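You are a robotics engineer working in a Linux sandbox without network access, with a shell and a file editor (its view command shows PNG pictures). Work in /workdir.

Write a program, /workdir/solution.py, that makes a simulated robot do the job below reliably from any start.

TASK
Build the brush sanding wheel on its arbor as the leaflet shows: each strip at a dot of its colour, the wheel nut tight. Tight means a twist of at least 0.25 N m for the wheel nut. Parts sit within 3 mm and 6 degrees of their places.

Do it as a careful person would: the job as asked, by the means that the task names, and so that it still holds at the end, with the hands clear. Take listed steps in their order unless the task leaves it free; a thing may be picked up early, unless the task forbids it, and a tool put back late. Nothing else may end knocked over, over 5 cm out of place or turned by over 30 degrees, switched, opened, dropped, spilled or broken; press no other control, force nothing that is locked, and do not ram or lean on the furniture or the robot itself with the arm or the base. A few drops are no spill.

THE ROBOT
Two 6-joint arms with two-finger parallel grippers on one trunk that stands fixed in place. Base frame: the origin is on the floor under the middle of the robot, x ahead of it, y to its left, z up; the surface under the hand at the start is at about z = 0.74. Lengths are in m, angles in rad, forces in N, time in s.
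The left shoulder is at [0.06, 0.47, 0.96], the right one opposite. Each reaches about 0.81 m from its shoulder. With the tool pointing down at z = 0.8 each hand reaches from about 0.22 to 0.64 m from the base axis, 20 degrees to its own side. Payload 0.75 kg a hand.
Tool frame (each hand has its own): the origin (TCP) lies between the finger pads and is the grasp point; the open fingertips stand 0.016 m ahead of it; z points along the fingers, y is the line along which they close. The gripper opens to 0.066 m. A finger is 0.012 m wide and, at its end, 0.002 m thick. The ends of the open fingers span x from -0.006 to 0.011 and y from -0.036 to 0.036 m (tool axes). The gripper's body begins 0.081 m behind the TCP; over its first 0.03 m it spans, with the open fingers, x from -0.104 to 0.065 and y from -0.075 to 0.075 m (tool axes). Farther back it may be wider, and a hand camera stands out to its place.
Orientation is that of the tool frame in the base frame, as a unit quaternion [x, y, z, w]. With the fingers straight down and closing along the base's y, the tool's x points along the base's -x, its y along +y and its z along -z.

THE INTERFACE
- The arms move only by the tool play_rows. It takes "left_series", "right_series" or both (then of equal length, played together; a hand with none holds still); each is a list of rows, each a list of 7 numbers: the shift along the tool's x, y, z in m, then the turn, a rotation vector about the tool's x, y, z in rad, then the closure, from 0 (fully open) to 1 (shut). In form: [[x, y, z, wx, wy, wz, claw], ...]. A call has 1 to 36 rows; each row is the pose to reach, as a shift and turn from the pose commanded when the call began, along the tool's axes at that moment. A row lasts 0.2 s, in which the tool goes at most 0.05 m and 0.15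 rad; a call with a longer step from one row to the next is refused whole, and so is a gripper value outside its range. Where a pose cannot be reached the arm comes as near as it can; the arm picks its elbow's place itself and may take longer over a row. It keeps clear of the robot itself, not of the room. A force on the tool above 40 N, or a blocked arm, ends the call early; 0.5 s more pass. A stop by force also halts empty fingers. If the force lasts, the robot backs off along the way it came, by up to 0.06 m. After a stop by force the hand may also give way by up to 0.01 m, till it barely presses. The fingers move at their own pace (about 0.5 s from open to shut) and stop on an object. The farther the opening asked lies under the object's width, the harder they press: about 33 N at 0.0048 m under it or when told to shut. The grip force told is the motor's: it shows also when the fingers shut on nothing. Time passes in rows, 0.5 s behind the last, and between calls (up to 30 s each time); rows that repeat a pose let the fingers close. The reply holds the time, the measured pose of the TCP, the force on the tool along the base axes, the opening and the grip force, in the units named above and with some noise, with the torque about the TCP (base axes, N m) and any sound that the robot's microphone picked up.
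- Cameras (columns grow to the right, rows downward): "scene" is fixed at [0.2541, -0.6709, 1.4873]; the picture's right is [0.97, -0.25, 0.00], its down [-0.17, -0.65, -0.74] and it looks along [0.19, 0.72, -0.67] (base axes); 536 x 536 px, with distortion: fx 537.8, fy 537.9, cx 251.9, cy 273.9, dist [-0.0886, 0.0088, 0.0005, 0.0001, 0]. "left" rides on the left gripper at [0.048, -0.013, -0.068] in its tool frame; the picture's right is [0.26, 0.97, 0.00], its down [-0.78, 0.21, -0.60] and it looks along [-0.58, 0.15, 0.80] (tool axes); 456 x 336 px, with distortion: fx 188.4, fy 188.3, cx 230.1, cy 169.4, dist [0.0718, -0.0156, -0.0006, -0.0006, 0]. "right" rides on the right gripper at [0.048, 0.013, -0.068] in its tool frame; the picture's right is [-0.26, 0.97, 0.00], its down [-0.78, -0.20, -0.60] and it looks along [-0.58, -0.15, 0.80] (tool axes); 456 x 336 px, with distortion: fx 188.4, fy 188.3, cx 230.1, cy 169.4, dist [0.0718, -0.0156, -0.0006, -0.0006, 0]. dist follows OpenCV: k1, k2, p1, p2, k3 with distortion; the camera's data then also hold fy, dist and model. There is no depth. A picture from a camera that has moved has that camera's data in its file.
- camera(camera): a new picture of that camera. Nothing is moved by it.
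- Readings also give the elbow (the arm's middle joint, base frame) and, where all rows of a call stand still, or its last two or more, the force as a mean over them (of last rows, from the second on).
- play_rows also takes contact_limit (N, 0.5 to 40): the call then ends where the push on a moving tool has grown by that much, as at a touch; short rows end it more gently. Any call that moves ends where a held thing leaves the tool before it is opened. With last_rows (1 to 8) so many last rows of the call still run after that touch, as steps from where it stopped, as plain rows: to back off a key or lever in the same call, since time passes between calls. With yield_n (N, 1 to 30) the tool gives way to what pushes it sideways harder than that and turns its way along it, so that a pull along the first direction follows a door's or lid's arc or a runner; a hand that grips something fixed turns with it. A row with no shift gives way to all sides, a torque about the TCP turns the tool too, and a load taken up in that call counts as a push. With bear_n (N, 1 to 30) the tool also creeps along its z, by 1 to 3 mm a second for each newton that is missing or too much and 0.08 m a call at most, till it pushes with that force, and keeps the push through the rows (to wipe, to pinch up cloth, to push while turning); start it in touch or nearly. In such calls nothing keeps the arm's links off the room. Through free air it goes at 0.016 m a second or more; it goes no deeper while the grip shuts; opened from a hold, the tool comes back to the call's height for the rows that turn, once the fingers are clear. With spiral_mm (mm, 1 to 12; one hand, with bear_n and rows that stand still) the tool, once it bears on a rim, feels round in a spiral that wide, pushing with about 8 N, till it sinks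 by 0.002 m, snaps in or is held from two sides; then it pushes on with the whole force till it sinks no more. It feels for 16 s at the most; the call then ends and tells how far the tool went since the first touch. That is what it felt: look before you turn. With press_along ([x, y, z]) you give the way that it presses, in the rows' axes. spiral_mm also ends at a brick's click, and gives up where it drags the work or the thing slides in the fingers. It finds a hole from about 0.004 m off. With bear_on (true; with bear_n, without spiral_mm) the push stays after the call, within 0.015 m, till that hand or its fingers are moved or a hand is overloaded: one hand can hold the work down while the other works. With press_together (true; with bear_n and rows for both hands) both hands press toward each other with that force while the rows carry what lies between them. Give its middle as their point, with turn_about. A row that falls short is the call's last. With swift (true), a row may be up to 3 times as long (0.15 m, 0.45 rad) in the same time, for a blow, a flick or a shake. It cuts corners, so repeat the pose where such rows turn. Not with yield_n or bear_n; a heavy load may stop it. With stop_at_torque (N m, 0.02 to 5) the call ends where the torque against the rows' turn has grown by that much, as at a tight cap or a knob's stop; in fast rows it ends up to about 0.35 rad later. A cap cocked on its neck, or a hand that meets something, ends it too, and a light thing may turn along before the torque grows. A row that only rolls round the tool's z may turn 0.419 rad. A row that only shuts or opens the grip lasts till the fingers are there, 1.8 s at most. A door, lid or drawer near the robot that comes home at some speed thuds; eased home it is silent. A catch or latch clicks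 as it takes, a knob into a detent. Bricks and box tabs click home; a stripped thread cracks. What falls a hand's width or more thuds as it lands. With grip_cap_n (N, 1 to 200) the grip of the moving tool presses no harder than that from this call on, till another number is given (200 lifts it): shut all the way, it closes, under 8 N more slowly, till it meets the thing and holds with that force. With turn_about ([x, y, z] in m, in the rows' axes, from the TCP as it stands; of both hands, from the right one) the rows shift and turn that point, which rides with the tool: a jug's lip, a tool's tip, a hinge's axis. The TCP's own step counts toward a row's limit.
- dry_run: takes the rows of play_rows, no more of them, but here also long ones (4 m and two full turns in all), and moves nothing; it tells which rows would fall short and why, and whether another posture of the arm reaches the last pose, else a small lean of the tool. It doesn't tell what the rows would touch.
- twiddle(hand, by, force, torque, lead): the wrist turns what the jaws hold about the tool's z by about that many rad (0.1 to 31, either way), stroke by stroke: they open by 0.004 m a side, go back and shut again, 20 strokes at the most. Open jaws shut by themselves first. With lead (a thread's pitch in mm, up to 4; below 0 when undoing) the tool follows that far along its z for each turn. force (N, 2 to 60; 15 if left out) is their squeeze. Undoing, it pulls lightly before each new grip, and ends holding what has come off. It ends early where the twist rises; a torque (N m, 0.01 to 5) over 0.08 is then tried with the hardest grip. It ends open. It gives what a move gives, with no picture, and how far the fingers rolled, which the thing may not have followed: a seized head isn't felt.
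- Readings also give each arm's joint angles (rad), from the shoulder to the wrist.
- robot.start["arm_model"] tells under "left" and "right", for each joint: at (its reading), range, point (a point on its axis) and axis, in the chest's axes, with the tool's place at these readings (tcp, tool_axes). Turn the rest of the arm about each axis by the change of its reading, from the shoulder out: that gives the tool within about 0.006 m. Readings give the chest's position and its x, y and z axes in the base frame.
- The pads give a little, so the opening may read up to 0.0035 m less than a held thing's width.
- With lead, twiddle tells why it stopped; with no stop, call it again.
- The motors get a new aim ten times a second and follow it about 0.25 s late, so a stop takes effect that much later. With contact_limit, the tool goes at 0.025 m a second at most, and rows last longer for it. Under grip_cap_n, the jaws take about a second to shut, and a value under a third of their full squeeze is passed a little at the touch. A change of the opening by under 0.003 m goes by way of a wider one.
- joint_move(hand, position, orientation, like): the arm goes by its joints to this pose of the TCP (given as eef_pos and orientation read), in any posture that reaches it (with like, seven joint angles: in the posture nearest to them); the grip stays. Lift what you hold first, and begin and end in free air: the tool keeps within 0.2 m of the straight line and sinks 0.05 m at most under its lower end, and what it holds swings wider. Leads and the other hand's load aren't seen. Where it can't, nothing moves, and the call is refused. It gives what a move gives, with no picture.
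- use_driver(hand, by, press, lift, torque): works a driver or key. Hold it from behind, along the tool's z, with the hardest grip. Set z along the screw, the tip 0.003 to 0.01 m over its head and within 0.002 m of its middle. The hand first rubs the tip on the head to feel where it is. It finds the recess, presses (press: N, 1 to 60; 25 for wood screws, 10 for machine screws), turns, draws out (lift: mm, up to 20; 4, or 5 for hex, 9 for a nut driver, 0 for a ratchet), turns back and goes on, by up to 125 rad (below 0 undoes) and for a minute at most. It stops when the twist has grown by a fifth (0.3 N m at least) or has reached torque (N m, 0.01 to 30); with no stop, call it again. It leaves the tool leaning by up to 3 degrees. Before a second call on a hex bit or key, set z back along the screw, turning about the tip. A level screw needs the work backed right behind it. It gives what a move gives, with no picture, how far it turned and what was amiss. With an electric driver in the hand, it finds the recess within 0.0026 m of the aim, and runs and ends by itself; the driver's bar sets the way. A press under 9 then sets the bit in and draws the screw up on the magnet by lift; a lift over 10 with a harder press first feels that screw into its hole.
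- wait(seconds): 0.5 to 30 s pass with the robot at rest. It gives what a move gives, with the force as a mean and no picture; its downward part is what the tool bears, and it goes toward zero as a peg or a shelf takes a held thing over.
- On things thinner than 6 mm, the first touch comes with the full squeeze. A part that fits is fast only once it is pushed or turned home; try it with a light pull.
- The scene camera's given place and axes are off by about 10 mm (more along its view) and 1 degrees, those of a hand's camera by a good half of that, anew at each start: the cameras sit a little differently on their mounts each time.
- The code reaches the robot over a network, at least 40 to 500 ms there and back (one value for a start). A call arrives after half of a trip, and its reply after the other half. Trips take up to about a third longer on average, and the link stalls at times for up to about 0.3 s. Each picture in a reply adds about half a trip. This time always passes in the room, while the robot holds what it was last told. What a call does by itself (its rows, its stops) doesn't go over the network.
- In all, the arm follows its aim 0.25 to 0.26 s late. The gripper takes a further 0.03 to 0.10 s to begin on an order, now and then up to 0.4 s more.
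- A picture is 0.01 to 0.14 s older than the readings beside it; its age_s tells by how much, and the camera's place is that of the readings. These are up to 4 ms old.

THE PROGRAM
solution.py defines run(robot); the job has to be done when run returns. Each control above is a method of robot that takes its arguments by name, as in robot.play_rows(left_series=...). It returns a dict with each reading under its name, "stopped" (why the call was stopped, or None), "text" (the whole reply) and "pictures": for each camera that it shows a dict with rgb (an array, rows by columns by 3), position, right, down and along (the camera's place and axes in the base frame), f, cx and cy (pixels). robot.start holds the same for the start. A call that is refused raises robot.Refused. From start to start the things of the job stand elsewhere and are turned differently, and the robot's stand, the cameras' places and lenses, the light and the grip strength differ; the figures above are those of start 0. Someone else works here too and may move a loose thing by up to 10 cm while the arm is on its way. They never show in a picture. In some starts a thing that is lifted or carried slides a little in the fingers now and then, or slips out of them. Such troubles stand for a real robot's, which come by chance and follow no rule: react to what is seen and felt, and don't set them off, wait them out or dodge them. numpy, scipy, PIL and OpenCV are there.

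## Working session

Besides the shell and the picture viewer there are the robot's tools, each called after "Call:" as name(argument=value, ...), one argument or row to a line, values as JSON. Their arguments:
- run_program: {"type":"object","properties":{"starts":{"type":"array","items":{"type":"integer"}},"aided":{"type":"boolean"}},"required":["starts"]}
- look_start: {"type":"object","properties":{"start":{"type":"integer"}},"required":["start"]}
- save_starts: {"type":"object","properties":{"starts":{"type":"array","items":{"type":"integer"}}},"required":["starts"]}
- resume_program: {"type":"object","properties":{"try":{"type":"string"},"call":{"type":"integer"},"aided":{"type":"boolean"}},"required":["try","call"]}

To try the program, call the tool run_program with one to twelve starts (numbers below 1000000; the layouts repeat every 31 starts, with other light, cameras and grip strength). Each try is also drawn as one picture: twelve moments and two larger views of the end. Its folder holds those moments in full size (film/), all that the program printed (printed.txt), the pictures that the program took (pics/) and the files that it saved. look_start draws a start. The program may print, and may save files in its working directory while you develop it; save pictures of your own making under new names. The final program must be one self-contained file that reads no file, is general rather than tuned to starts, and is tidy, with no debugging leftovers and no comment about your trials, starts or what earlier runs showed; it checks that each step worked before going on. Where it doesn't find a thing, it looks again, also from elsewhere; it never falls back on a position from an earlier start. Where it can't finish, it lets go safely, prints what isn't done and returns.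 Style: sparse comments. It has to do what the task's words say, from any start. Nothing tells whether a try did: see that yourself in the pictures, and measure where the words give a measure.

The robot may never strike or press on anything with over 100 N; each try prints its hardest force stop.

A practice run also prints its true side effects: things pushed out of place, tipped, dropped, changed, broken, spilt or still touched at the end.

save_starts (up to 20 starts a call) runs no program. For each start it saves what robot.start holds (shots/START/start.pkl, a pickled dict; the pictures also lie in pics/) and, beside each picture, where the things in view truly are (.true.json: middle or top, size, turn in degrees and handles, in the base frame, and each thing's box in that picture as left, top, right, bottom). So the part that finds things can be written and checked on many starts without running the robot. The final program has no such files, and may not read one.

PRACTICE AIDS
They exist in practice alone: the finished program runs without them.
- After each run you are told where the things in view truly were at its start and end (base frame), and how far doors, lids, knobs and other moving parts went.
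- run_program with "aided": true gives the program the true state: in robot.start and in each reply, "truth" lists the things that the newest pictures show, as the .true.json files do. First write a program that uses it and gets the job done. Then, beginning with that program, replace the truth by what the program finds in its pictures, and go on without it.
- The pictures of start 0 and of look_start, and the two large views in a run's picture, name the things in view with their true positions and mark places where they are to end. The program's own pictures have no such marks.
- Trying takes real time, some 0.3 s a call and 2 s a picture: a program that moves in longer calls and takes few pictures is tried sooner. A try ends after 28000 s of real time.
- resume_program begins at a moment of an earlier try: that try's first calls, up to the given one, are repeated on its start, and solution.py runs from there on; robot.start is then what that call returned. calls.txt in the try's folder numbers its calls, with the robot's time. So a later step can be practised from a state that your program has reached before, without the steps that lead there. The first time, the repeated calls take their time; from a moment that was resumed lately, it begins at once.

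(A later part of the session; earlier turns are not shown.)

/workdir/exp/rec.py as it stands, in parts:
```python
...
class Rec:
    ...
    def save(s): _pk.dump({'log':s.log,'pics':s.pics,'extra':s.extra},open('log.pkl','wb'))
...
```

Call:
run_program(
  starts=[1048,1049,1050,1051,1052,1053,1054,1055,1056,1057,1058,1059],
  aided=false,
)

```text
start 1048: the program ran to its end; ended at 1724 s after 616 calls; force stops 0; side effects: none; picture: runs/046_start1048/film.png
truly, at the start (base frame, m): spacer collar middle [0.484, 0.21, 0.748], turned 16.0 degrees; flange middle [0.753, 0.337, 0.745], turned -126.0 degrees; flange middle [0.595, -0.05, 0.745], turned 92.0 degrees; slotted hub middle [0.548, 0.129, 0.77], turned -72.0 degrees; coarse brush strip middle [0.376, 0.357, 0.778], turned -85.0 degrees; coarse brush strip middle [0.416, 0.361, 0.778], turned -85.0 degrees; coarse brush strip middle [0.456, 0.365, 0.778], turned -85.0 degrees; coarse brush strip middle [0.496, 0.368, 0.778], turned -85.0 degrees; coarse brush strip middle [0.536, 0.372, 0.778], turned -85.0 degrees; coarse brush strip middle [0.576, 0.376, 0.778], turned -85.0 degrees; fine brush strip middle [0.334, -0.166, 0.778], turned -88.0 degrees; fine brush strip middle [0.374, -0.164, 0.778], turned -88.0 degrees; fine brush strip middle [0.414, -0.163, 0.778], turned -88.0 degrees; fine brush strip middle [0.454, -0.161, 0.778], turned -88.0 degrees; fine brush strip middle [0.494, -0.16, 0.778], turned -88.0 degrees; fine brush strip middle [0.534, -0.158, 0.778], turned -88.0 degrees
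truly, at the end (base frame, m): spacer collar middle [0.525, 0.032, 0.762], turned -15.0 degrees; flange middle [0.525, 0.032, 0.845], turned -147.0 degrees; flange middle [0.525, 0.032, 0.775], turned 81.0 degrees; slotted hub middle [0.525, 0.032, 0.81], turned -31.0 degrees; coarse brush strip middle [0.484, 0.056, 0.81], turned 150.0 degrees; coarse brush strip middle [0.566, 0.055, 0.81], turned 29.0 degrees; coarse brush strip middle [0.524, -0.015, 0.81], turned -91.0 degrees; coarse brush strip middle [0.525, 0.079, 0.81], turned 89.0 degrees; coarse brush strip middle [0.565, 0.008, 0.81], turned -30.0 degrees; coarse brush strip middle [0.484, 0.009, 0.81], turned -151.0 degrees; fine brush strip middle [0.502, 0.073, 0.81], turned 119.0 degrees; fine brush strip middle [0.478, 0.032, 0.81], turned 180.0 degrees; fine brush strip middle [0.501, -0.009, 0.81], turned -120.0 degrees; fine brush strip middle [0.572, 0.032, 0.81], turned 0.0 degrees; fine brush strip middle [0.548, -0.009, 0.81], turned -61.0 degrees; wheel nut middle [0.525, 0.031, 0.862], turned -101.0 degrees
The wheel is built and its nut is tight.

start 1049: the program ran to its end; ended at 2006 s after 725 calls; force stops 1, the hardest at 40 N; side effects: none; picture: runs/046_start1049/film.png
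truly, at the start (base frame, m): spacer collar middle [0.444, 0.058, 0.748], turned -173.0 degrees; flange middle [0.505, 0.183, 0.745], turned -58.0 degrees; flange middle [0.562, -0.148, 0.745], turned 4.0 degrees; slotted hub middle [0.616, 0.246, 0.77], turned 18.0 degrees; coarse brush strip middle [0.402, 0.379, 0.778], turned -101.0 degrees; coarse brush strip middle [0.441, 0.372, 0.778], turned -101.0 degrees; coarse brush strip middle [0.481, 0.364, 0.778], turned -101.0 degrees; coarse brush strip middle [0.52, 0.357, 0.778], turned -101.0 degrees; coarse brush strip middle [0.559, 0.349, 0.778], turned -101.0 degrees; coarse brush strip middle [0.598, 0.342, 0.778], turned -101.0 degrees; fine brush strip middle [0.454, -0.252, 0.778], turned -111.0 degrees; fine brush strip middle [0.491, -0.266, 0.778], turned -111.0 degrees; fine brush strip middle [0.528, -0.28, 0.778], turned -111.0 degrees; fine brush strip middle [0.566, -0.294, 0.778], turned -111.0 degrees; fine brush strip middle [0.603, -0.308, 0.778], turned -111.0 degrees; fine brush strip middle [0.641, -0.322, 0.778], turned -111.0 degrees
truly, at the end (base frame, m): flange middle [0.525, 0.032, 0.845], turned 3.0 degrees; slotted hub middle [0.525, 0.032, 0.81], turned -34.0 degrees; coarse brush strip middle [0.528, 0.079, 0.81], turned 86.0 degrees; coarse brush strip middle [0.486, 0.058, 0.81], turned 146.0 degrees; coarse brush strip middle [0.567, 0.053, 0.81], turned 27.0 degrees; coarse brush strip middle [0.522, -0.015, 0.81], turned -94.0 degrees; coarse brush strip middle [0.564, 0.006, 0.81], turned -34.0 degrees; coarse brush strip middle [0.483, 0.011, 0.81], turned -154.0 degrees; fine brush strip middle [0.504, 0.074, 0.81], turned 116.0 degrees; fine brush strip middle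 [0.478, 0.035, 0.81], turned 176.0 degrees; fine brush strip middle [0.546, -0.01, 0.81], turned -64.0 degrees; fine brush strip middle [0.499, -0.007, 0.81], turned -124.0 degrees; fine brush strip middle [0.551, 0.071, 0.81], turned 56.0 degrees; fine brush strip middle [0.572, 0.029, 0.81], turned -4.0 degrees; wheel nut middle [0.525, 0.031, 0.862], turned -103.0 degrees; coarse strip rack middle [0.497, 0.362, 0.752], turned -101.0 degrees
Trying again: the hub is not where it was.
The wheel is built and its nut is tight.

start 1050: the program ran to its end; ended at 1760 s after 615 calls; force stops 0; side effects: none; picture: runs/046_start1050/film.png
truly, at the start (base frame, m): spacer collar middle [0.471, 0.154, 0.748], turned 87.0 degrees; flange middle [0.352, 0.11, 0.745], turned -25.0 degrees; flange middle [0.548, -0.097, 0.745], turned 85.0 degrees; slotted hub middle [0.618, 0.134, 0.77], turned 131.0 degrees; coarse brush strip middle [0.304, 0.236, 0.778], turned -86.0 degrees; coarse brush strip middle [0.344, 0.239, 0.778], turned -86.0 degrees; coarse brush strip middle [0.384, 0.241, 0.778], turned -86.0 degrees; coarse brush strip middle [0.424, 0.244, 0.778], turned -86.0 degrees; coarse brush strip middle [0.464, 0.247, 0.778], turned -86.0 degrees; coarse brush strip middle [0.504, 0.25, 0.778], turned -86.0 degrees; fine brush strip middle [0.385, -0.222, 0.778], turned -106.0 degrees; fine brush strip middle [0.424, -0.233, 0.778], turned -106.0 degrees; fine brush strip middle [0.462, -0.244, 0.778], turned -106.0 degrees; fine brush strip middle [0.501, -0.254, 0.778], turned -106.0 degrees; fine brush strip middle [0.539, -0.265, 0.778], turned -106.0 degrees; fine brush strip middle [0.578, -0.276, 0.778], turned -106.0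 degrees
truly, at the end (base frame, m): flange middle [0.525, 0.032, 0.845], turned -126.0 degrees; slotted hub middle [0.525, 0.032, 0.81], turned 150.0 degrees; coarse brush strip middle [0.566, 0.055, 0.81], turned 29.0 degrees; coarse brush strip middle [0.526, 0.079, 0.81], turned 90.0 degrees; coarse brush strip middle [0.485, 0.056, 0.81], turned 149.0 degrees; coarse brush strip middle [0.525, -0.015, 0.81], turned -91.0 degrees; coarse brush strip middle [0.565, 0.008, 0.81], turned -31.0 degrees; coarse brush strip middle [0.484, 0.009, 0.81], turned -151.0 degrees; fine brush strip middle [0.502, 0.073, 0.81], turned 119.0 degrees; fine brush strip middle [0.478, 0.032, 0.81], turned 180.0 degrees; fine brush strip middle [0.572, 0.032, 0.81], turned 0.0 degrees; fine brush strip middle [0.548, -0.009, 0.81], turned -61.0 degrees; fine brush strip middle [0.549, 0.072, 0.81], turned 60.0 degrees; fine brush strip middle [0.501, -0.009, 0.81], turned -120.0 degrees; wheel nut middle [0.526, 0.032, 0.862], turned -8.0 degrees; coarse strip rack middle [0.403, 0.244, 0.752], turned -86.0 degrees
Trying again: the hub is not where it was.
The wheel is built and its nut is tight.

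start 1051: the program ran to its end; ended at 1760 s after 634 calls; force stops 2, the hardest at 40 N; side effects: none; picture: runs/046_start1051/film.png
truly, at the start (base frame, m): spacer collar middle [0.723, 0.294, 0.748], turned 130.0 degrees; flange middle [0.505, -0.074, 0.745], turned 19.0 degrees; flange middle [0.626, -0.039, 0.745], turned -55.0 degrees; slotted hub middle [0.402, 0.104, 0.77], turned 84.0 degrees; coarse brush strip middle [0.39, 0.198, 0.778], turned -80.0 degrees; coarse brush strip middle [0.429, 0.205, 0.778], turned -80.0 degrees; coarse brush strip middle [0.468, 0.212, 0.778], turned -80.0 degrees; coarse brush strip middle [0.508, 0.219, 0.778], turned -80.0 degrees; coarse brush strip middle [0.547, 0.226, 0.778], turned -80.0 degrees; coarse brush strip middle [0.587, 0.233, 0.778], turned -80.0 degrees; fine brush strip middle [0.363, -0.304, 0.778], turned -92.0 degrees; fine brush strip middle [0.403, -0.306, 0.778], turned -92.0 degrees; fine brush strip middle [0.443, -0.308, 0.778], turned -92.0 degrees; fine brush strip middle [0.483, -0.31, 0.778], turned -92.0 degrees; fine brush strip middle [0.523, -0.311, 0.778], turned -92.0 degrees; fine brush strip middle [0.563, -0.313, 0.778], turned -92.0 degrees
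truly, at the end (base frame, m): spacer collar middle [0.525, 0.032, 0.762], turned 95.0 degrees; flange middle [0.525, 0.032, 0.845], turned 0.0 degrees; flange middle [0.525, 0.032, 0.775], turned -17.0 degrees; slotted hub middle [0.525, 0.032, 0.81], turned 27.0 degrees; coarse brush strip middle [0.567, 0.053, 0.81], turned 27.0 degrees; coarse brush strip middle [0.527, 0.079, 0.81], turned 87.0 degrees; coarse brush strip middle [0.483, 0.011, 0.81], turned -154.0 degrees; coarse brush strip middle [0.486, 0.057, 0.81], turned 147.0 degrees; coarse brush strip middle [0.521, -0.015, 0.81], turned -96.0 degrees; coarse brush strip middle [0.564, 0.006, 0.81], turned -33.0 degrees; fine brush strip middle [0.546, -0.01, 0.81], turned -63.0 degrees; fine brush strip middle [0.504, 0.074, 0.81], turned 117.0 degrees; fine brush strip middle [0.478, 0.034, 0.81], turned 177.0 degrees; fine brush strip middle [0.572, 0.029, 0.81], turned -3.0 degrees; fine brush strip middle [0.551, 0.071, 0.81], turned 57.0 degrees; fine brush strip middle [0.499, -0.007, 0.81], turned -123.0 degrees
Trying again: the spacer collar is not where it was.
Trying again: the flange slipped out of the fingers.
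The wheel is built and its nut is tight.

start 1052: the program ran to its end; ended at 1908 s after 669 calls; force stops 0; side effects: none; picture: runs/046_start1052/film.png
truly, at the start (base frame, m): spacer collar middle [0.379, 0.303, 0.748], turned 105.0 degrees; flange middle [0.306, -0.073, 0.745], turned -177.0 degrees; flange middle [0.55, 0.208, 0.745], turned -155.0 degrees; slotted hub middle [0.335, 0.012, 0.77], turned 5.0 degrees; coarse brush strip middle [0.52, 0.385, 0.778], turned -107.0 degrees; coarse brush strip middle [0.558, 0.373, 0.778], turned -107.0 degrees; coarse brush strip middle [0.596, 0.362, 0.778], turned -107.0 degrees; coarse brush strip middle [0.635, 0.35, 0.778], turned -107.0 degrees; coarse brush strip middle [0.673, 0.338, 0.778], turned -107.0 degrees; coarse brush strip middle [0.711, 0.326, 0.778], turned -107.0 degrees; fine brush strip middle [0.494, -0.257, 0.778], turned -88.0 degrees; fine brush strip middle [0.534, -0.255, 0.778], turned -88.0 degrees; fine brush strip middle [0.574, -0.253, 0.778], turned -88.0 degrees; fine brush strip middle [0.614, -0.252, 0.778], turned -88.0 degrees; fine brush strip middle [0.654, -0.25, 0.778], turned -88.0 degrees; fine brush strip middle [0.693, -0.249, 0.778], turned -88.0 degrees
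truly, at the end (base frame, m): flange middle [0.525, 0.032, 0.845], turned -146.0 degrees; slotted hub middle [0.525, 0.032, 0.81], turned 90.0 degrees; coarse brush strip middle [0.565, 0.056, 0.81], turned 30.0 degrees; coarse brush strip middle [0.525, -0.015, 0.81], turned -90.0 degrees; coarse brush strip middle [0.525, 0.079, 0.81], turned 90.0 degrees; coarse brush strip middle [0.565, 0.009, 0.81], turned -30.0 degrees; coarse brush strip middle [0.484, 0.009, 0.81], turned -150.0 degrees; coarse brush strip middle [0.484, 0.055, 0.81], turned 150.0 degrees; fine brush strip middle [0.478, 0.032, 0.81], turned 180.0 degrees; fine brush strip middle [0.501, -0.009, 0.81], turned -120.0 degrees; fine brush strip middle [0.548, 0.073, 0.81], turned 60.0 degrees; fine brush strip middle [0.501, 0.072, 0.81], turned 121.0 degrees; fine brush strip middle [0.572, 0.032, 0.81], turned 0.0 degrees; fine brush strip middle [0.548, -0.009, 0.81], turned -60.0 degrees; wheel nut middle [0.526, 0.031, 0.862], turned -47.0 degrees; coarse strip rack middle [0.617, 0.356, 0.752], turned -107.0 degrees
The wheel is built and its nut is tight.

start 1053: the program ran to its end; ended at 1670 s after 630 calls; force stops 0; side effects: none; picture: runs/046_start1053/film.png
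truly, at the start (base frame, m): spacer collar middle [0.447, 0.005, 0.748], turned 79.0 degrees; flange middle [0.493, 0.242, 0.745], turned -173.0 degrees; flange middle [0.303, -0.12, 0.745], turned -171.0 degrees; slotted hub middle [0.603, 0.114, 0.77], turned 166.0 degrees; coarse brush strip middle [0.406, 0.41, 0.778], turned -109.0 degrees; coarse brush strip middle [0.444, 0.397, 0.778], turned -109.0 degrees; coarse brush strip middle [0.482, 0.384, 0.778], turned -109.0 degrees; coarse brush strip middle [0.52, 0.371, 0.778], turned -109.0 degrees; coarse brush strip middle [0.558, 0.358, 0.778], turned -109.0 degrees; coarse brush strip middle [0.596, 0.346, 0.778], turned -109.0 degrees; fine brush strip middle [0.461, -0.278, 0.778], turned -111.0 degrees; fine brush strip middle [0.498, -0.293, 0.778], turned -111.0 degrees; fine brush strip middle [0.535, -0.307, 0.778], turned -111.0 degrees; fine brush strip middle [0.573, -0.322, 0.778], turned -111.0 degrees; fine brush strip middle [0.61, -0.336, 0.778], turned -111.0 degrees; fine brush strip middle [0.647, -0.351, 0.778], turned -111.0 degrees
truly, at the end (base frame, m): flange middle [0.525, 0.032, 0.845], turned 97.0 degrees; flange middle [0.525, 0.032, 0.775], turned -101.0 degrees; slotted hub middle [0.525, 0.032, 0.81], turned 150.0 degrees; coarse brush strip middle [0.566, 0.008, 0.81], turned -30.0 degrees; coarse brush strip middle [0.566, 0.055, 0.81], turned 30.0 degrees; coarse brush strip middle [0.525, -0.015, 0.81], turned -90.0 degrees; coarse brush strip middle [0.525, 0.079, 0.81], turned 90.0 degrees; coarse brush strip middle [0.484, 0.009, 0.81], turned -150.0 degrees; coarse brush strip middle [0.485, 0.055, 0.81], turned 150.0 degrees; fine brush strip middle [0.502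, 0.072, 0.81], turned 120.0 degrees; fine brush strip middle [0.478, 0.032, 0.81], turned -180.0 degrees; fine brush strip middle [0.548, -0.009, 0.81], turned -60.0 degrees; fine brush strip middle [0.501, -0.009, 0.81], turned -121.0 degrees; fine brush strip middle [0.548, 0.073, 0.81], turned 60.0 degrees; fine brush strip middle [0.572, 0.031, 0.81], turned 0.0 degrees; wheel nut middle [0.524, 0.033, 0.862], turned 130.0 degrees
The wheel is built and its nut is tight.

start 1054: the program ran to its end; ended at 1678 s after 623 calls; force stops 0; side effects: none; picture: runs/046_start1054/film.png
truly, at the start (base frame, m): spacer collar middle [0.414, 0.178, 0.748], turned -41.0 degrees; flange middle [0.382, 0.094, 0.745], turned -7.0 degrees; flange middle [0.523, -0.059, 0.745], turned 138.0 degrees; slotted hub middle [0.527, 0.124, 0.77], turned -1.0 degrees; coarse brush strip middle [0.439, 0.338, 0.778], turned -80.0 degrees; coarse brush strip middle [0.478, 0.345, 0.778], turned -80.0 degrees; coarse brush strip middle [0.517, 0.352, 0.778], turned -80.0 degrees; coarse brush strip middle [0.557, 0.359, 0.778], turned -80.0 degrees; coarse brush strip middle [0.596, 0.366, 0.778], turned -80.0 degrees; coarse brush strip middle [0.636, 0.373, 0.778], turned -80.0 degrees; fine brush strip middle [0.313, -0.314, 0.778], turned -71.0 degrees; fine brush strip middle [0.35, -0.3, 0.778], turned -71.0 degrees; fine brush strip middle [0.388, -0.287, 0.778], turned -71.0 degrees; fine brush strip middle [0.426, -0.274, 0.778], turned -71.0 degrees; fine brush strip middle [0.463, -0.26, 0.778], turned -71.0 degrees; fine brush strip middle [0.501, -0.247, 0.778], turned -71.0 degrees
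truly, at the end (base frame, m): flange middle [0.525, 0.032, 0.845], turned 32.0 degrees; slotted hub middle [0.525, 0.032, 0.81], turned 30.0 degrees; coarse brush strip middle [0.524, -0.015, 0.81], turned -91.0 degrees; coarse brush strip middle [0.566, 0.055, 0.81], turned 30.0 degrees; coarse brush strip middle [0.525, 0.079, 0.81], turned 90.0 degrees; coarse brush strip middle [0.565, 0.008, 0.81], turned -30.0 degrees; coarse brush strip middle [0.484, 0.009, 0.81], turned -150.0 degrees; coarse brush strip middle [0.484, 0.056, 0.81], turned 150.0 degrees; fine brush strip middle [0.572, 0.031, 0.81], turned -1.0 degrees; fine brush strip middle [0.548, -0.009, 0.81], turned -60.0 degrees; fine brush strip middle [0.548, 0.072, 0.81], turned 61.0 degrees; fine brush strip middle [0.502, 0.073, 0.81], turned 119.0 degrees; fine brush strip middle [0.501, -0.009, 0.81], turned -120.0 degrees; fine brush strip middle [0.478, 0.032, 0.81], turned 179.0 degrees; wheel nut middle [0.525, 0.031, 0.862], turned -98.0 degrees; fine strip rack middle [0.406, -0.28, 0.752], turned -70.0 degrees
The wheel is built and its nut is tight.

start 1055: the program ran to its end; ended at 1701 s after 614 calls; force stops 0; side effects: none; picture: runs/046_start1055/film.png
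truly, at the start (base frame, m): spacer collar middle [0.258, 0.111, 0.748], turned -56.0 degrees; flange middle [0.713, 0.277, 0.745], turned -107.0 degrees; flange middle [0.425, 0.116, 0.745], turned 68.0 degrees; slotted hub middle [0.543, -0.167, 0.77], turned -50.0 degrees; coarse brush strip middle [0.424, 0.357, 0.778], turned -82.0 degrees; coarse brush strip middle [0.464, 0.362, 0.778], turned -82.0 degrees; coarse brush strip middle [0.503, 0.368, 0.778], turned -82.0 degrees; coarse brush strip middle [0.543, 0.373, 0.778], turned -82.0 degrees; coarse brush strip middle [0.582, 0.378, 0.778], turned -82.0 degrees; coarse brush strip middle [0.622, 0.383, 0.778], turned -82.0 degrees; fine brush strip middle [0.459, -0.29, 0.778], turned -96.0 degrees; fine brush strip middle [0.499, -0.294, 0.778], turned -96.0 degrees; fine brush strip middle [0.539, -0.299, 0.778], turned -96.0 degrees; fine brush strip middle [0.579, -0.303, 0.778], turned -96.0 degrees; fine brush strip middle [0.619, -0.307, 0.778], turned -96.0 degrees; fine brush strip middle [0.658, -0.311, 0.778], turned -96.0 degrees
truly, at the end (base frame, m): flange middle [0.525, 0.032, 0.845], turned 138.0 degrees; slotted hub middle [0.525, 0.032, 0.81], turned -29.0 degrees; coarse brush strip middle [0.525, -0.015, 0.81], turned -89.0 degrees; coarse brush strip middle [0.524, 0.079, 0.81], turned 91.0 degrees; coarse brush strip middle [0.566, 0.009, 0.81], turned -29.0 degrees; coarse brush strip middle [0.485, 0.008, 0.81], turned -149.0 degrees; coarse brush strip middle [0.484, 0.055, 0.81], turned 151.0 degrees; fine brush strip middle [0.478, 0.032, 0.81], turned -179.0 degrees; fine brush strip middle [0.548, 0.073, 0.81], turned 61.0 degrees; fine brush strip middle [0.501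, 0.072, 0.81], turned 121.0 degrees; fine brush strip middle [0.502, -0.009, 0.81], turned -120.0 degrees; fine brush strip middle [0.572, 0.033, 0.81], turned 0.0 degrees; fine brush strip middle [0.549, -0.008, 0.81], turned -60.0 degrees; wheel nut middle [0.524, 0.032, 0.862], turned 161.0 degrees; coarse strip rack middle [0.526, 0.371, 0.752], turned -82.0 degrees; fine strip rack middle [0.56, -0.3, 0.752], turned -96.0 degrees
Trying again: the hub is not where it was.
The wheel is built and its nut is tight.

start 1056: the program ran to its end; ended at 1678 s after 644 calls; force stops 0; side effects: none; picture: runs/046_start1056/film.png
truly, at the start (base frame, m): spacer collar middle [0.426, 0.141, 0.748], turned -26.0 degrees; flange middle [0.755, 0.361, 0.745], turned 153.0 degrees; flange middle [0.312, 0.138, 0.745], turned -126.0 degrees; slotted hub middle [0.46, -0.078, 0.77], turned -62.0 degrees; coarse brush strip middle [0.372, 0.305, 0.778], turned -77.0 degrees; coarse brush strip middle [0.41, 0.314, 0.778], turned -77.0 degrees; coarse brush strip middle [0.449, 0.323, 0.778], turned -77.0 degrees; coarse brush strip middle [0.527, 0.341, 0.778], turned -77.0 degrees; coarse brush strip middle [0.566, 0.35, 0.778], turned -77.0 degrees; fine brush strip middle [0.503, -0.274, 0.778], turned -93.0 degrees; fine brush strip middle [0.543, -0.276, 0.778], turned -93.0 degrees; fine brush strip middle [0.582, -0.278, 0.778], turned -93.0 degrees; fine brush strip middle [0.622, -0.28, 0.778], turned -93.0 degrees; fine brush strip middle [0.662, -0.282, 0.778], turned -93.0 degrees; fine brush strip middle [0.702, -0.283, 0.778], turned -93.0 degrees; wheel nut middle [0.351, -0.002, 0.752], turned -41.0 degrees
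truly, at the end (base frame, m): flange middle [0.525, 0.032, 0.845], turned -7.0 degrees; slotted hub middle [0.525, 0.032, 0.81], turned -30.0 degrees; coarse brush strip middle [0.485, 0.056, 0.81], turned 149.0 degrees; coarse brush strip middle [0.526, 0.079, 0.81], turned 89.0 degrees; coarse brush strip middle [0.566, 0.055, 0.81], turned 29.0 degrees; coarse brush strip middle [0.524, -0.015, 0.81], turned -91.0 degrees; coarse brush strip middle [0.565, 0.008, 0.81], turned -31.0 degrees; coarse brush strip middle [0.484, 0.009, 0.81], turned -151.0 degrees; fine brush strip middle [0.572, 0.031, 0.81], turned -1.0 degrees; fine brush strip middle [0.549, 0.072, 0.81], turned 60.0 degrees; fine brush strip middle [0.478, 0.032, 0.81], turned 179.0 degrees; fine brush strip middle [0.502, 0.073, 0.81], turned 120.0 degrees; fine brush strip middle [0.501, -0.009, 0.81], turned -120.0 degrees; fine brush strip middle [0.548, -0.009, 0.81], turned -61.0 degrees; wheel nut middle [0.526, 0.032, 0.862], turned -8.0 degrees; coarse strip rack middle [0.469, 0.327, 0.752], turned -77.0 degrees
The wheel is built and its nut is tight.

start 1057: the program ran to its end; ended at 1612 s after 618 calls; force stops 0; side effects: none; picture: runs/046_start1057/film.png
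truly, at the start (base frame, m): spacer collar middle [0.436, 0.086, 0.748], turned 128.0 degrees; flange middle [0.598, 0.266, 0.745], turned -62.0 degrees; flange middle [0.606, 0.106, 0.745], turned -76.0 degrees; slotted hub middle [0.442, 0.448, 0.77], turned -59.0 degrees; coarse brush strip middle [0.328, 0.179, 0.778], turned -60.0 degrees; coarse brush strip middle [0.363, 0.199, 0.778], turned -60.0 degrees; coarse brush strip middle [0.398, 0.219, 0.778], turned -60.0 degrees; coarse brush strip middle [0.433, 0.239, 0.778], turned -60.0 degrees; coarse brush strip middle [0.467, 0.259, 0.778], turned -60.0 degrees; coarse brush strip middle [0.502, 0.279, 0.778], turned -60.0 degrees; fine brush strip middle [0.509, -0.315, 0.778], turned -85.0 degrees; fine brush strip middle [0.549, -0.311, 0.778], turned -85.0 degrees; fine brush strip middle [0.589, -0.308, 0.778], turned -85.0 degrees; fine brush strip middle [0.628, -0.305, 0.778], turned -85.0 degrees; fine brush strip middle [0.668, -0.302, 0.778], turned -85.0 degrees; fine brush strip middle [0.708, -0.299, 0.778], turned -85.0 degrees
truly, at the end (base frame, m): flange middle [0.525, 0.032, 0.845], turned -52.0 degrees; slotted hub middle [0.525, 0.032, 0.81], turned -32.0 degrees; coarse brush strip middle [0.485, 0.056, 0.81], turned 148.0 degrees; coarse brush strip middle [0.565, 0.007, 0.81], turned -32.0 degrees; coarse brush strip middle [0.484, 0.01, 0.81], turned -152.0 degrees; coarse brush strip middle [0.527, 0.079, 0.81], turned 88.0 degrees; coarse brush strip middle [0.524, -0.015, 0.81], turned -92.0 degrees; fine brush strip middle [0.478, 0.033, 0.81], turned 178.0 degrees; fine brush strip middle [0.503, 0.073, 0.81], turned 118.0 degrees; fine brush strip middle [0.572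, 0.031, 0.81], turned -1.0 degrees; fine brush strip middle [0.5, -0.008, 0.81], turned -122.0 degrees; fine brush strip middle [0.547, -0.01, 0.81], turned -62.0 degrees; wheel nut middle [0.525, 0.031, 0.862], turned -79.0 degrees; coarse strip rack middle [0.415, 0.229, 0.752], turned -60.0 degrees; fine strip rack middle [0.609, -0.306, 0.752], turned -85.0 degrees
The wheel is built and its nut is tight.

start 1058: the program ran to its end; ended at 1805 s after 644 calls; force stops 2, the hardest at 40 N; side effects: none; picture: runs/046_start1058/film.png
truly, at the start (base frame, m): spacer collar middle [0.417, 0.141, 0.748], turned 138.0 degrees; flange middle [0.386, 0.043, 0.745], turned -70.0 degrees; flange middle [0.712, -0.27, 0.745], turned -144.0 degrees; slotted hub middle [0.636, 0.093, 0.77], turned -172.0 degrees; coarse brush strip middle [0.333, 0.305, 0.778], turned -90.0 degrees; coarse brush strip middle [0.373, 0.305, 0.778], turned -90.0 degrees; coarse brush strip middle [0.413, 0.305, 0.778], turned -90.0 degrees; coarse brush strip middle [0.453, 0.305, 0.778], turned -90.0 degrees; coarse brush strip middle [0.493, 0.305, 0.778], turned -90.0 degrees; coarse brush strip middle [0.533, 0.304, 0.778], turned -90.0 degrees; fine brush strip middle [0.378, -0.281, 0.778], turned -60.0 degrees; fine brush strip middle [0.412, -0.261, 0.778], turned -60.0 degrees; fine brush strip middle [0.447, -0.241, 0.778], turned -60.0 degrees; fine brush strip middle [0.481, -0.221, 0.778], turned -60.0 degrees; fine brush strip middle [0.516, -0.201, 0.778], turned -60.0 degrees; fine brush strip middle [0.55, -0.18, 0.778], turned -60.0 degrees
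truly, at the end (base frame, m): flange middle [0.525, 0.032, 0.845], turned -70.0 degrees; slotted hub middle [0.525, 0.032, 0.81], turned 147.0 degrees; coarse brush strip middle [0.528, 0.079, 0.81], turned 87.0 degrees; coarse brush strip middle [0.486, 0.058, 0.81], turned 147.0 degrees; coarse brush strip middle [0.522, -0.015, 0.81], turned -93.0 degrees; coarse brush strip middle [0.567, 0.053, 0.81], turned 26.0 degrees; coarse brush strip middle [0.564, 0.006, 0.81], turned -33.0 degrees; coarse brush strip middle [0.483, 0.011, 0.81], turned -153.0 degrees; fine brush strip middle [0.499, -0.007, 0.81], turned -123.0 degrees; fine brush strip middle [0.478, 0.034, 0.81], turned 177.0 degrees; fine brush strip middle [0.551, 0.071, 0.81], turned 56.0 degrees; fine brush strip middle [0.572, 0.029, 0.81], turned -4.0 degrees; fine brush strip middle [0.504, 0.074, 0.81], turned 117.0 degrees; fine brush strip middle [0.546, -0.01, 0.81], turned -64.0 degrees; wheel nut middle [0.526, 0.032, 0.862], turned 25.0 degrees; coarse strip rack middle [0.432, 0.306, 0.752], turned -90.0 degrees
The wheel is built and its nut is tight.

start 1059: the program ran to its end; ended at 1673 s after 611 calls; force stops 0; side effects: none; picture: runs/046_start1059/film.png
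truly, at the start (base frame, m): spacer collar middle [0.256, 0.225, 0.748], turned 45.0 degrees; flange middle [0.519, 0.211, 0.745], turned -161.0 degrees; flange middle [0.568, -0.07, 0.745], turned -79.0 degrees; slotted hub middle [0.377, 0.149, 0.77], turned -53.0 degrees; coarse brush strip middle [0.48, 0.411, 0.778], turned -116.0 degrees; coarse brush strip middle [0.516, 0.394, 0.778], turned -116.0 degrees; coarse brush strip middle [0.552, 0.376, 0.778], turned -116.0 degrees; coarse brush strip middle [0.588, 0.359, 0.778], turned -116.0 degrees; coarse brush strip middle [0.624, 0.342, 0.778], turned -116.0 degrees; coarse brush strip middle [0.66, 0.324, 0.778], turned -116.0 degrees; fine brush strip middle [0.387, -0.292, 0.778], turned -100.0 degrees; fine brush strip middle [0.426, -0.299, 0.778], turned -100.0 degrees; fine brush strip middle [0.465, -0.306, 0.778], turned -100.0 degrees; fine brush strip middle [0.505, -0.313, 0.778], turned -100.0 degrees; fine brush strip middle [0.544, -0.321, 0.778], turned -100.0 degrees; fine brush strip middle [0.583, -0.328, 0.778], turned -100.0 degrees
truly, at the end (base frame, m): flange middle [0.525, 0.032, 0.845], turned -110.0 degrees; slotted hub middle [0.525, 0.032, 0.81], turned 28.0 degrees; coarse brush strip middle [0.527, 0.079, 0.81], turned 87.0 degrees; coarse brush strip middle [0.523, -0.015, 0.81], turned -92.0 degrees; coarse brush strip middle [0.567, 0.054, 0.81], turned 28.0 degrees; coarse brush strip middle [0.565, 0.007, 0.81], turned -32.0 degrees; coarse brush strip middle [0.483, 0.01, 0.81], turned -152.0 degrees; coarse brush strip middle [0.485, 0.057, 0.81], turned 148.0 degrees; fine brush strip middle [0.547, -0.01, 0.81], turned -62.0 degrees; fine brush strip middle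 [0.504, 0.074, 0.81], turned 116.0 degrees; fine brush strip middle [0.478, 0.034, 0.81], turned 178.0 degrees; fine brush strip middle [0.572, 0.03, 0.81], turned -3.0 degrees; fine brush strip middle [0.5, -0.008, 0.81], turned -122.0 degrees; wheel nut middle [0.526, 0.033, 0.862], turned 62.0 degrees; fine strip rack middle [0.487, -0.309, 0.752], turned -100.0 degrees; coarse strip rack middle [0.57, 0.369, 0.752], turned -116.0 degrees
The wheel is built and its nut is tight.
```

```bash
cd /workdir && cmp solution.py solution_046.py && echo same && wc -l solution.py && ls runs | grep 046 && ls runs/046_start1048 && ls runs/046_start1048/pics | tail -20 && cat runs/046_start1048/printed.txt | tail -30
```

```text
same
2069 solution.py
043_start1046
044_start1046
045_start1046
046_start1048
046_start1049
046_start1050
046_start1051
046_start1052
046_start1053
046_start1054
046_start1055
046_start1056
046_start1057
046_start1058
046_start1059
calls.txt
film
film.png
pics
printed.txt
solution.py
628_left.json
628_left.png
633_left.json
633_left.png
638_left.json
638_left.png
643_left.json
643_left.png
649_left.json
649_left.png
654_left.json
654_left.png
659_left.json
659_left.png
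664_left.json
664_left.png
670_left.json
670_left.png
676_left.json
676_left.png
The wheel is built and its nut is tight.
```

```bash
cd /workdir && cat > /tmp/chk.py <<'EOF'
import json,glob,sys,os
import numpy as np
from PIL import Image, ImageDraw
def load(p):
    j=json.load(open(p[:-4]+'.json'))
    return j
tiles=[]
for s in [1048,1051,1055,1057,1059]:
    P=sorted(glob.glob(f'runs/046_start{s}/pics/*.png'))
    if s==1048: print(load(P[-1]))
    def proj(p,X):
        j=load(p)
        d=np.array(X)-np.array(j['position'])
        z=d@np.array(j['along'])
        if z<=0.01: return None
        return j['cx']+j['f']*(d@np.array(j['right']))/z, j['cy']+j['f']*(d@np.array(j['down']))/z, z
    pick=None
    for p in P[-50:-18]:
        try:
            q=proj(p,[0.525,0.032,0.84])
        except Exception as e:
            print(e); break
        im=np.array(Image.open(p).convert('RGB'))
        if q and 60<q[0]<400 and 50<q[1]<290 and im.mean()>40:
            pick=(p,q)
    row=[]
    for p in [pick[0],P[-1]]:
        im=Image.open(p).convert('RGB').resize((912,672),Image.LANCZOS)
        ImageDraw.Draw(im).text((5,5),f'{s} {os.path.basename(p)}',fill=(255,255,0))
        row.append(im)
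    tiles.append(row)
for k,row in enumerate(tiles):
    W=Image.new('RGB',(1824,672))
    W.paste(row[0],(0,0)); W.paste(row[1],(912,0))
    W.save(f'/tmp/chk046_{k}.png')
EOF
python3 /tmp/chk.py
```

```text
{'position': [0.4525, 0.0051, 0.8976], 'right': [-0.4859, 0.8656, -0.1212], 'down': [0.2213, 0.256, 0.941], 'along': [0.8456, 0.4305, -0.3159], 'f': 188.4, 'cx': 230.1, 'cy': 169.4, 'fy': 188.3, 'dist': [0.0718, -0.0156, -0.0006, -0.0006, 0], 'model': 'radial', 'age_s': 0.039}
```

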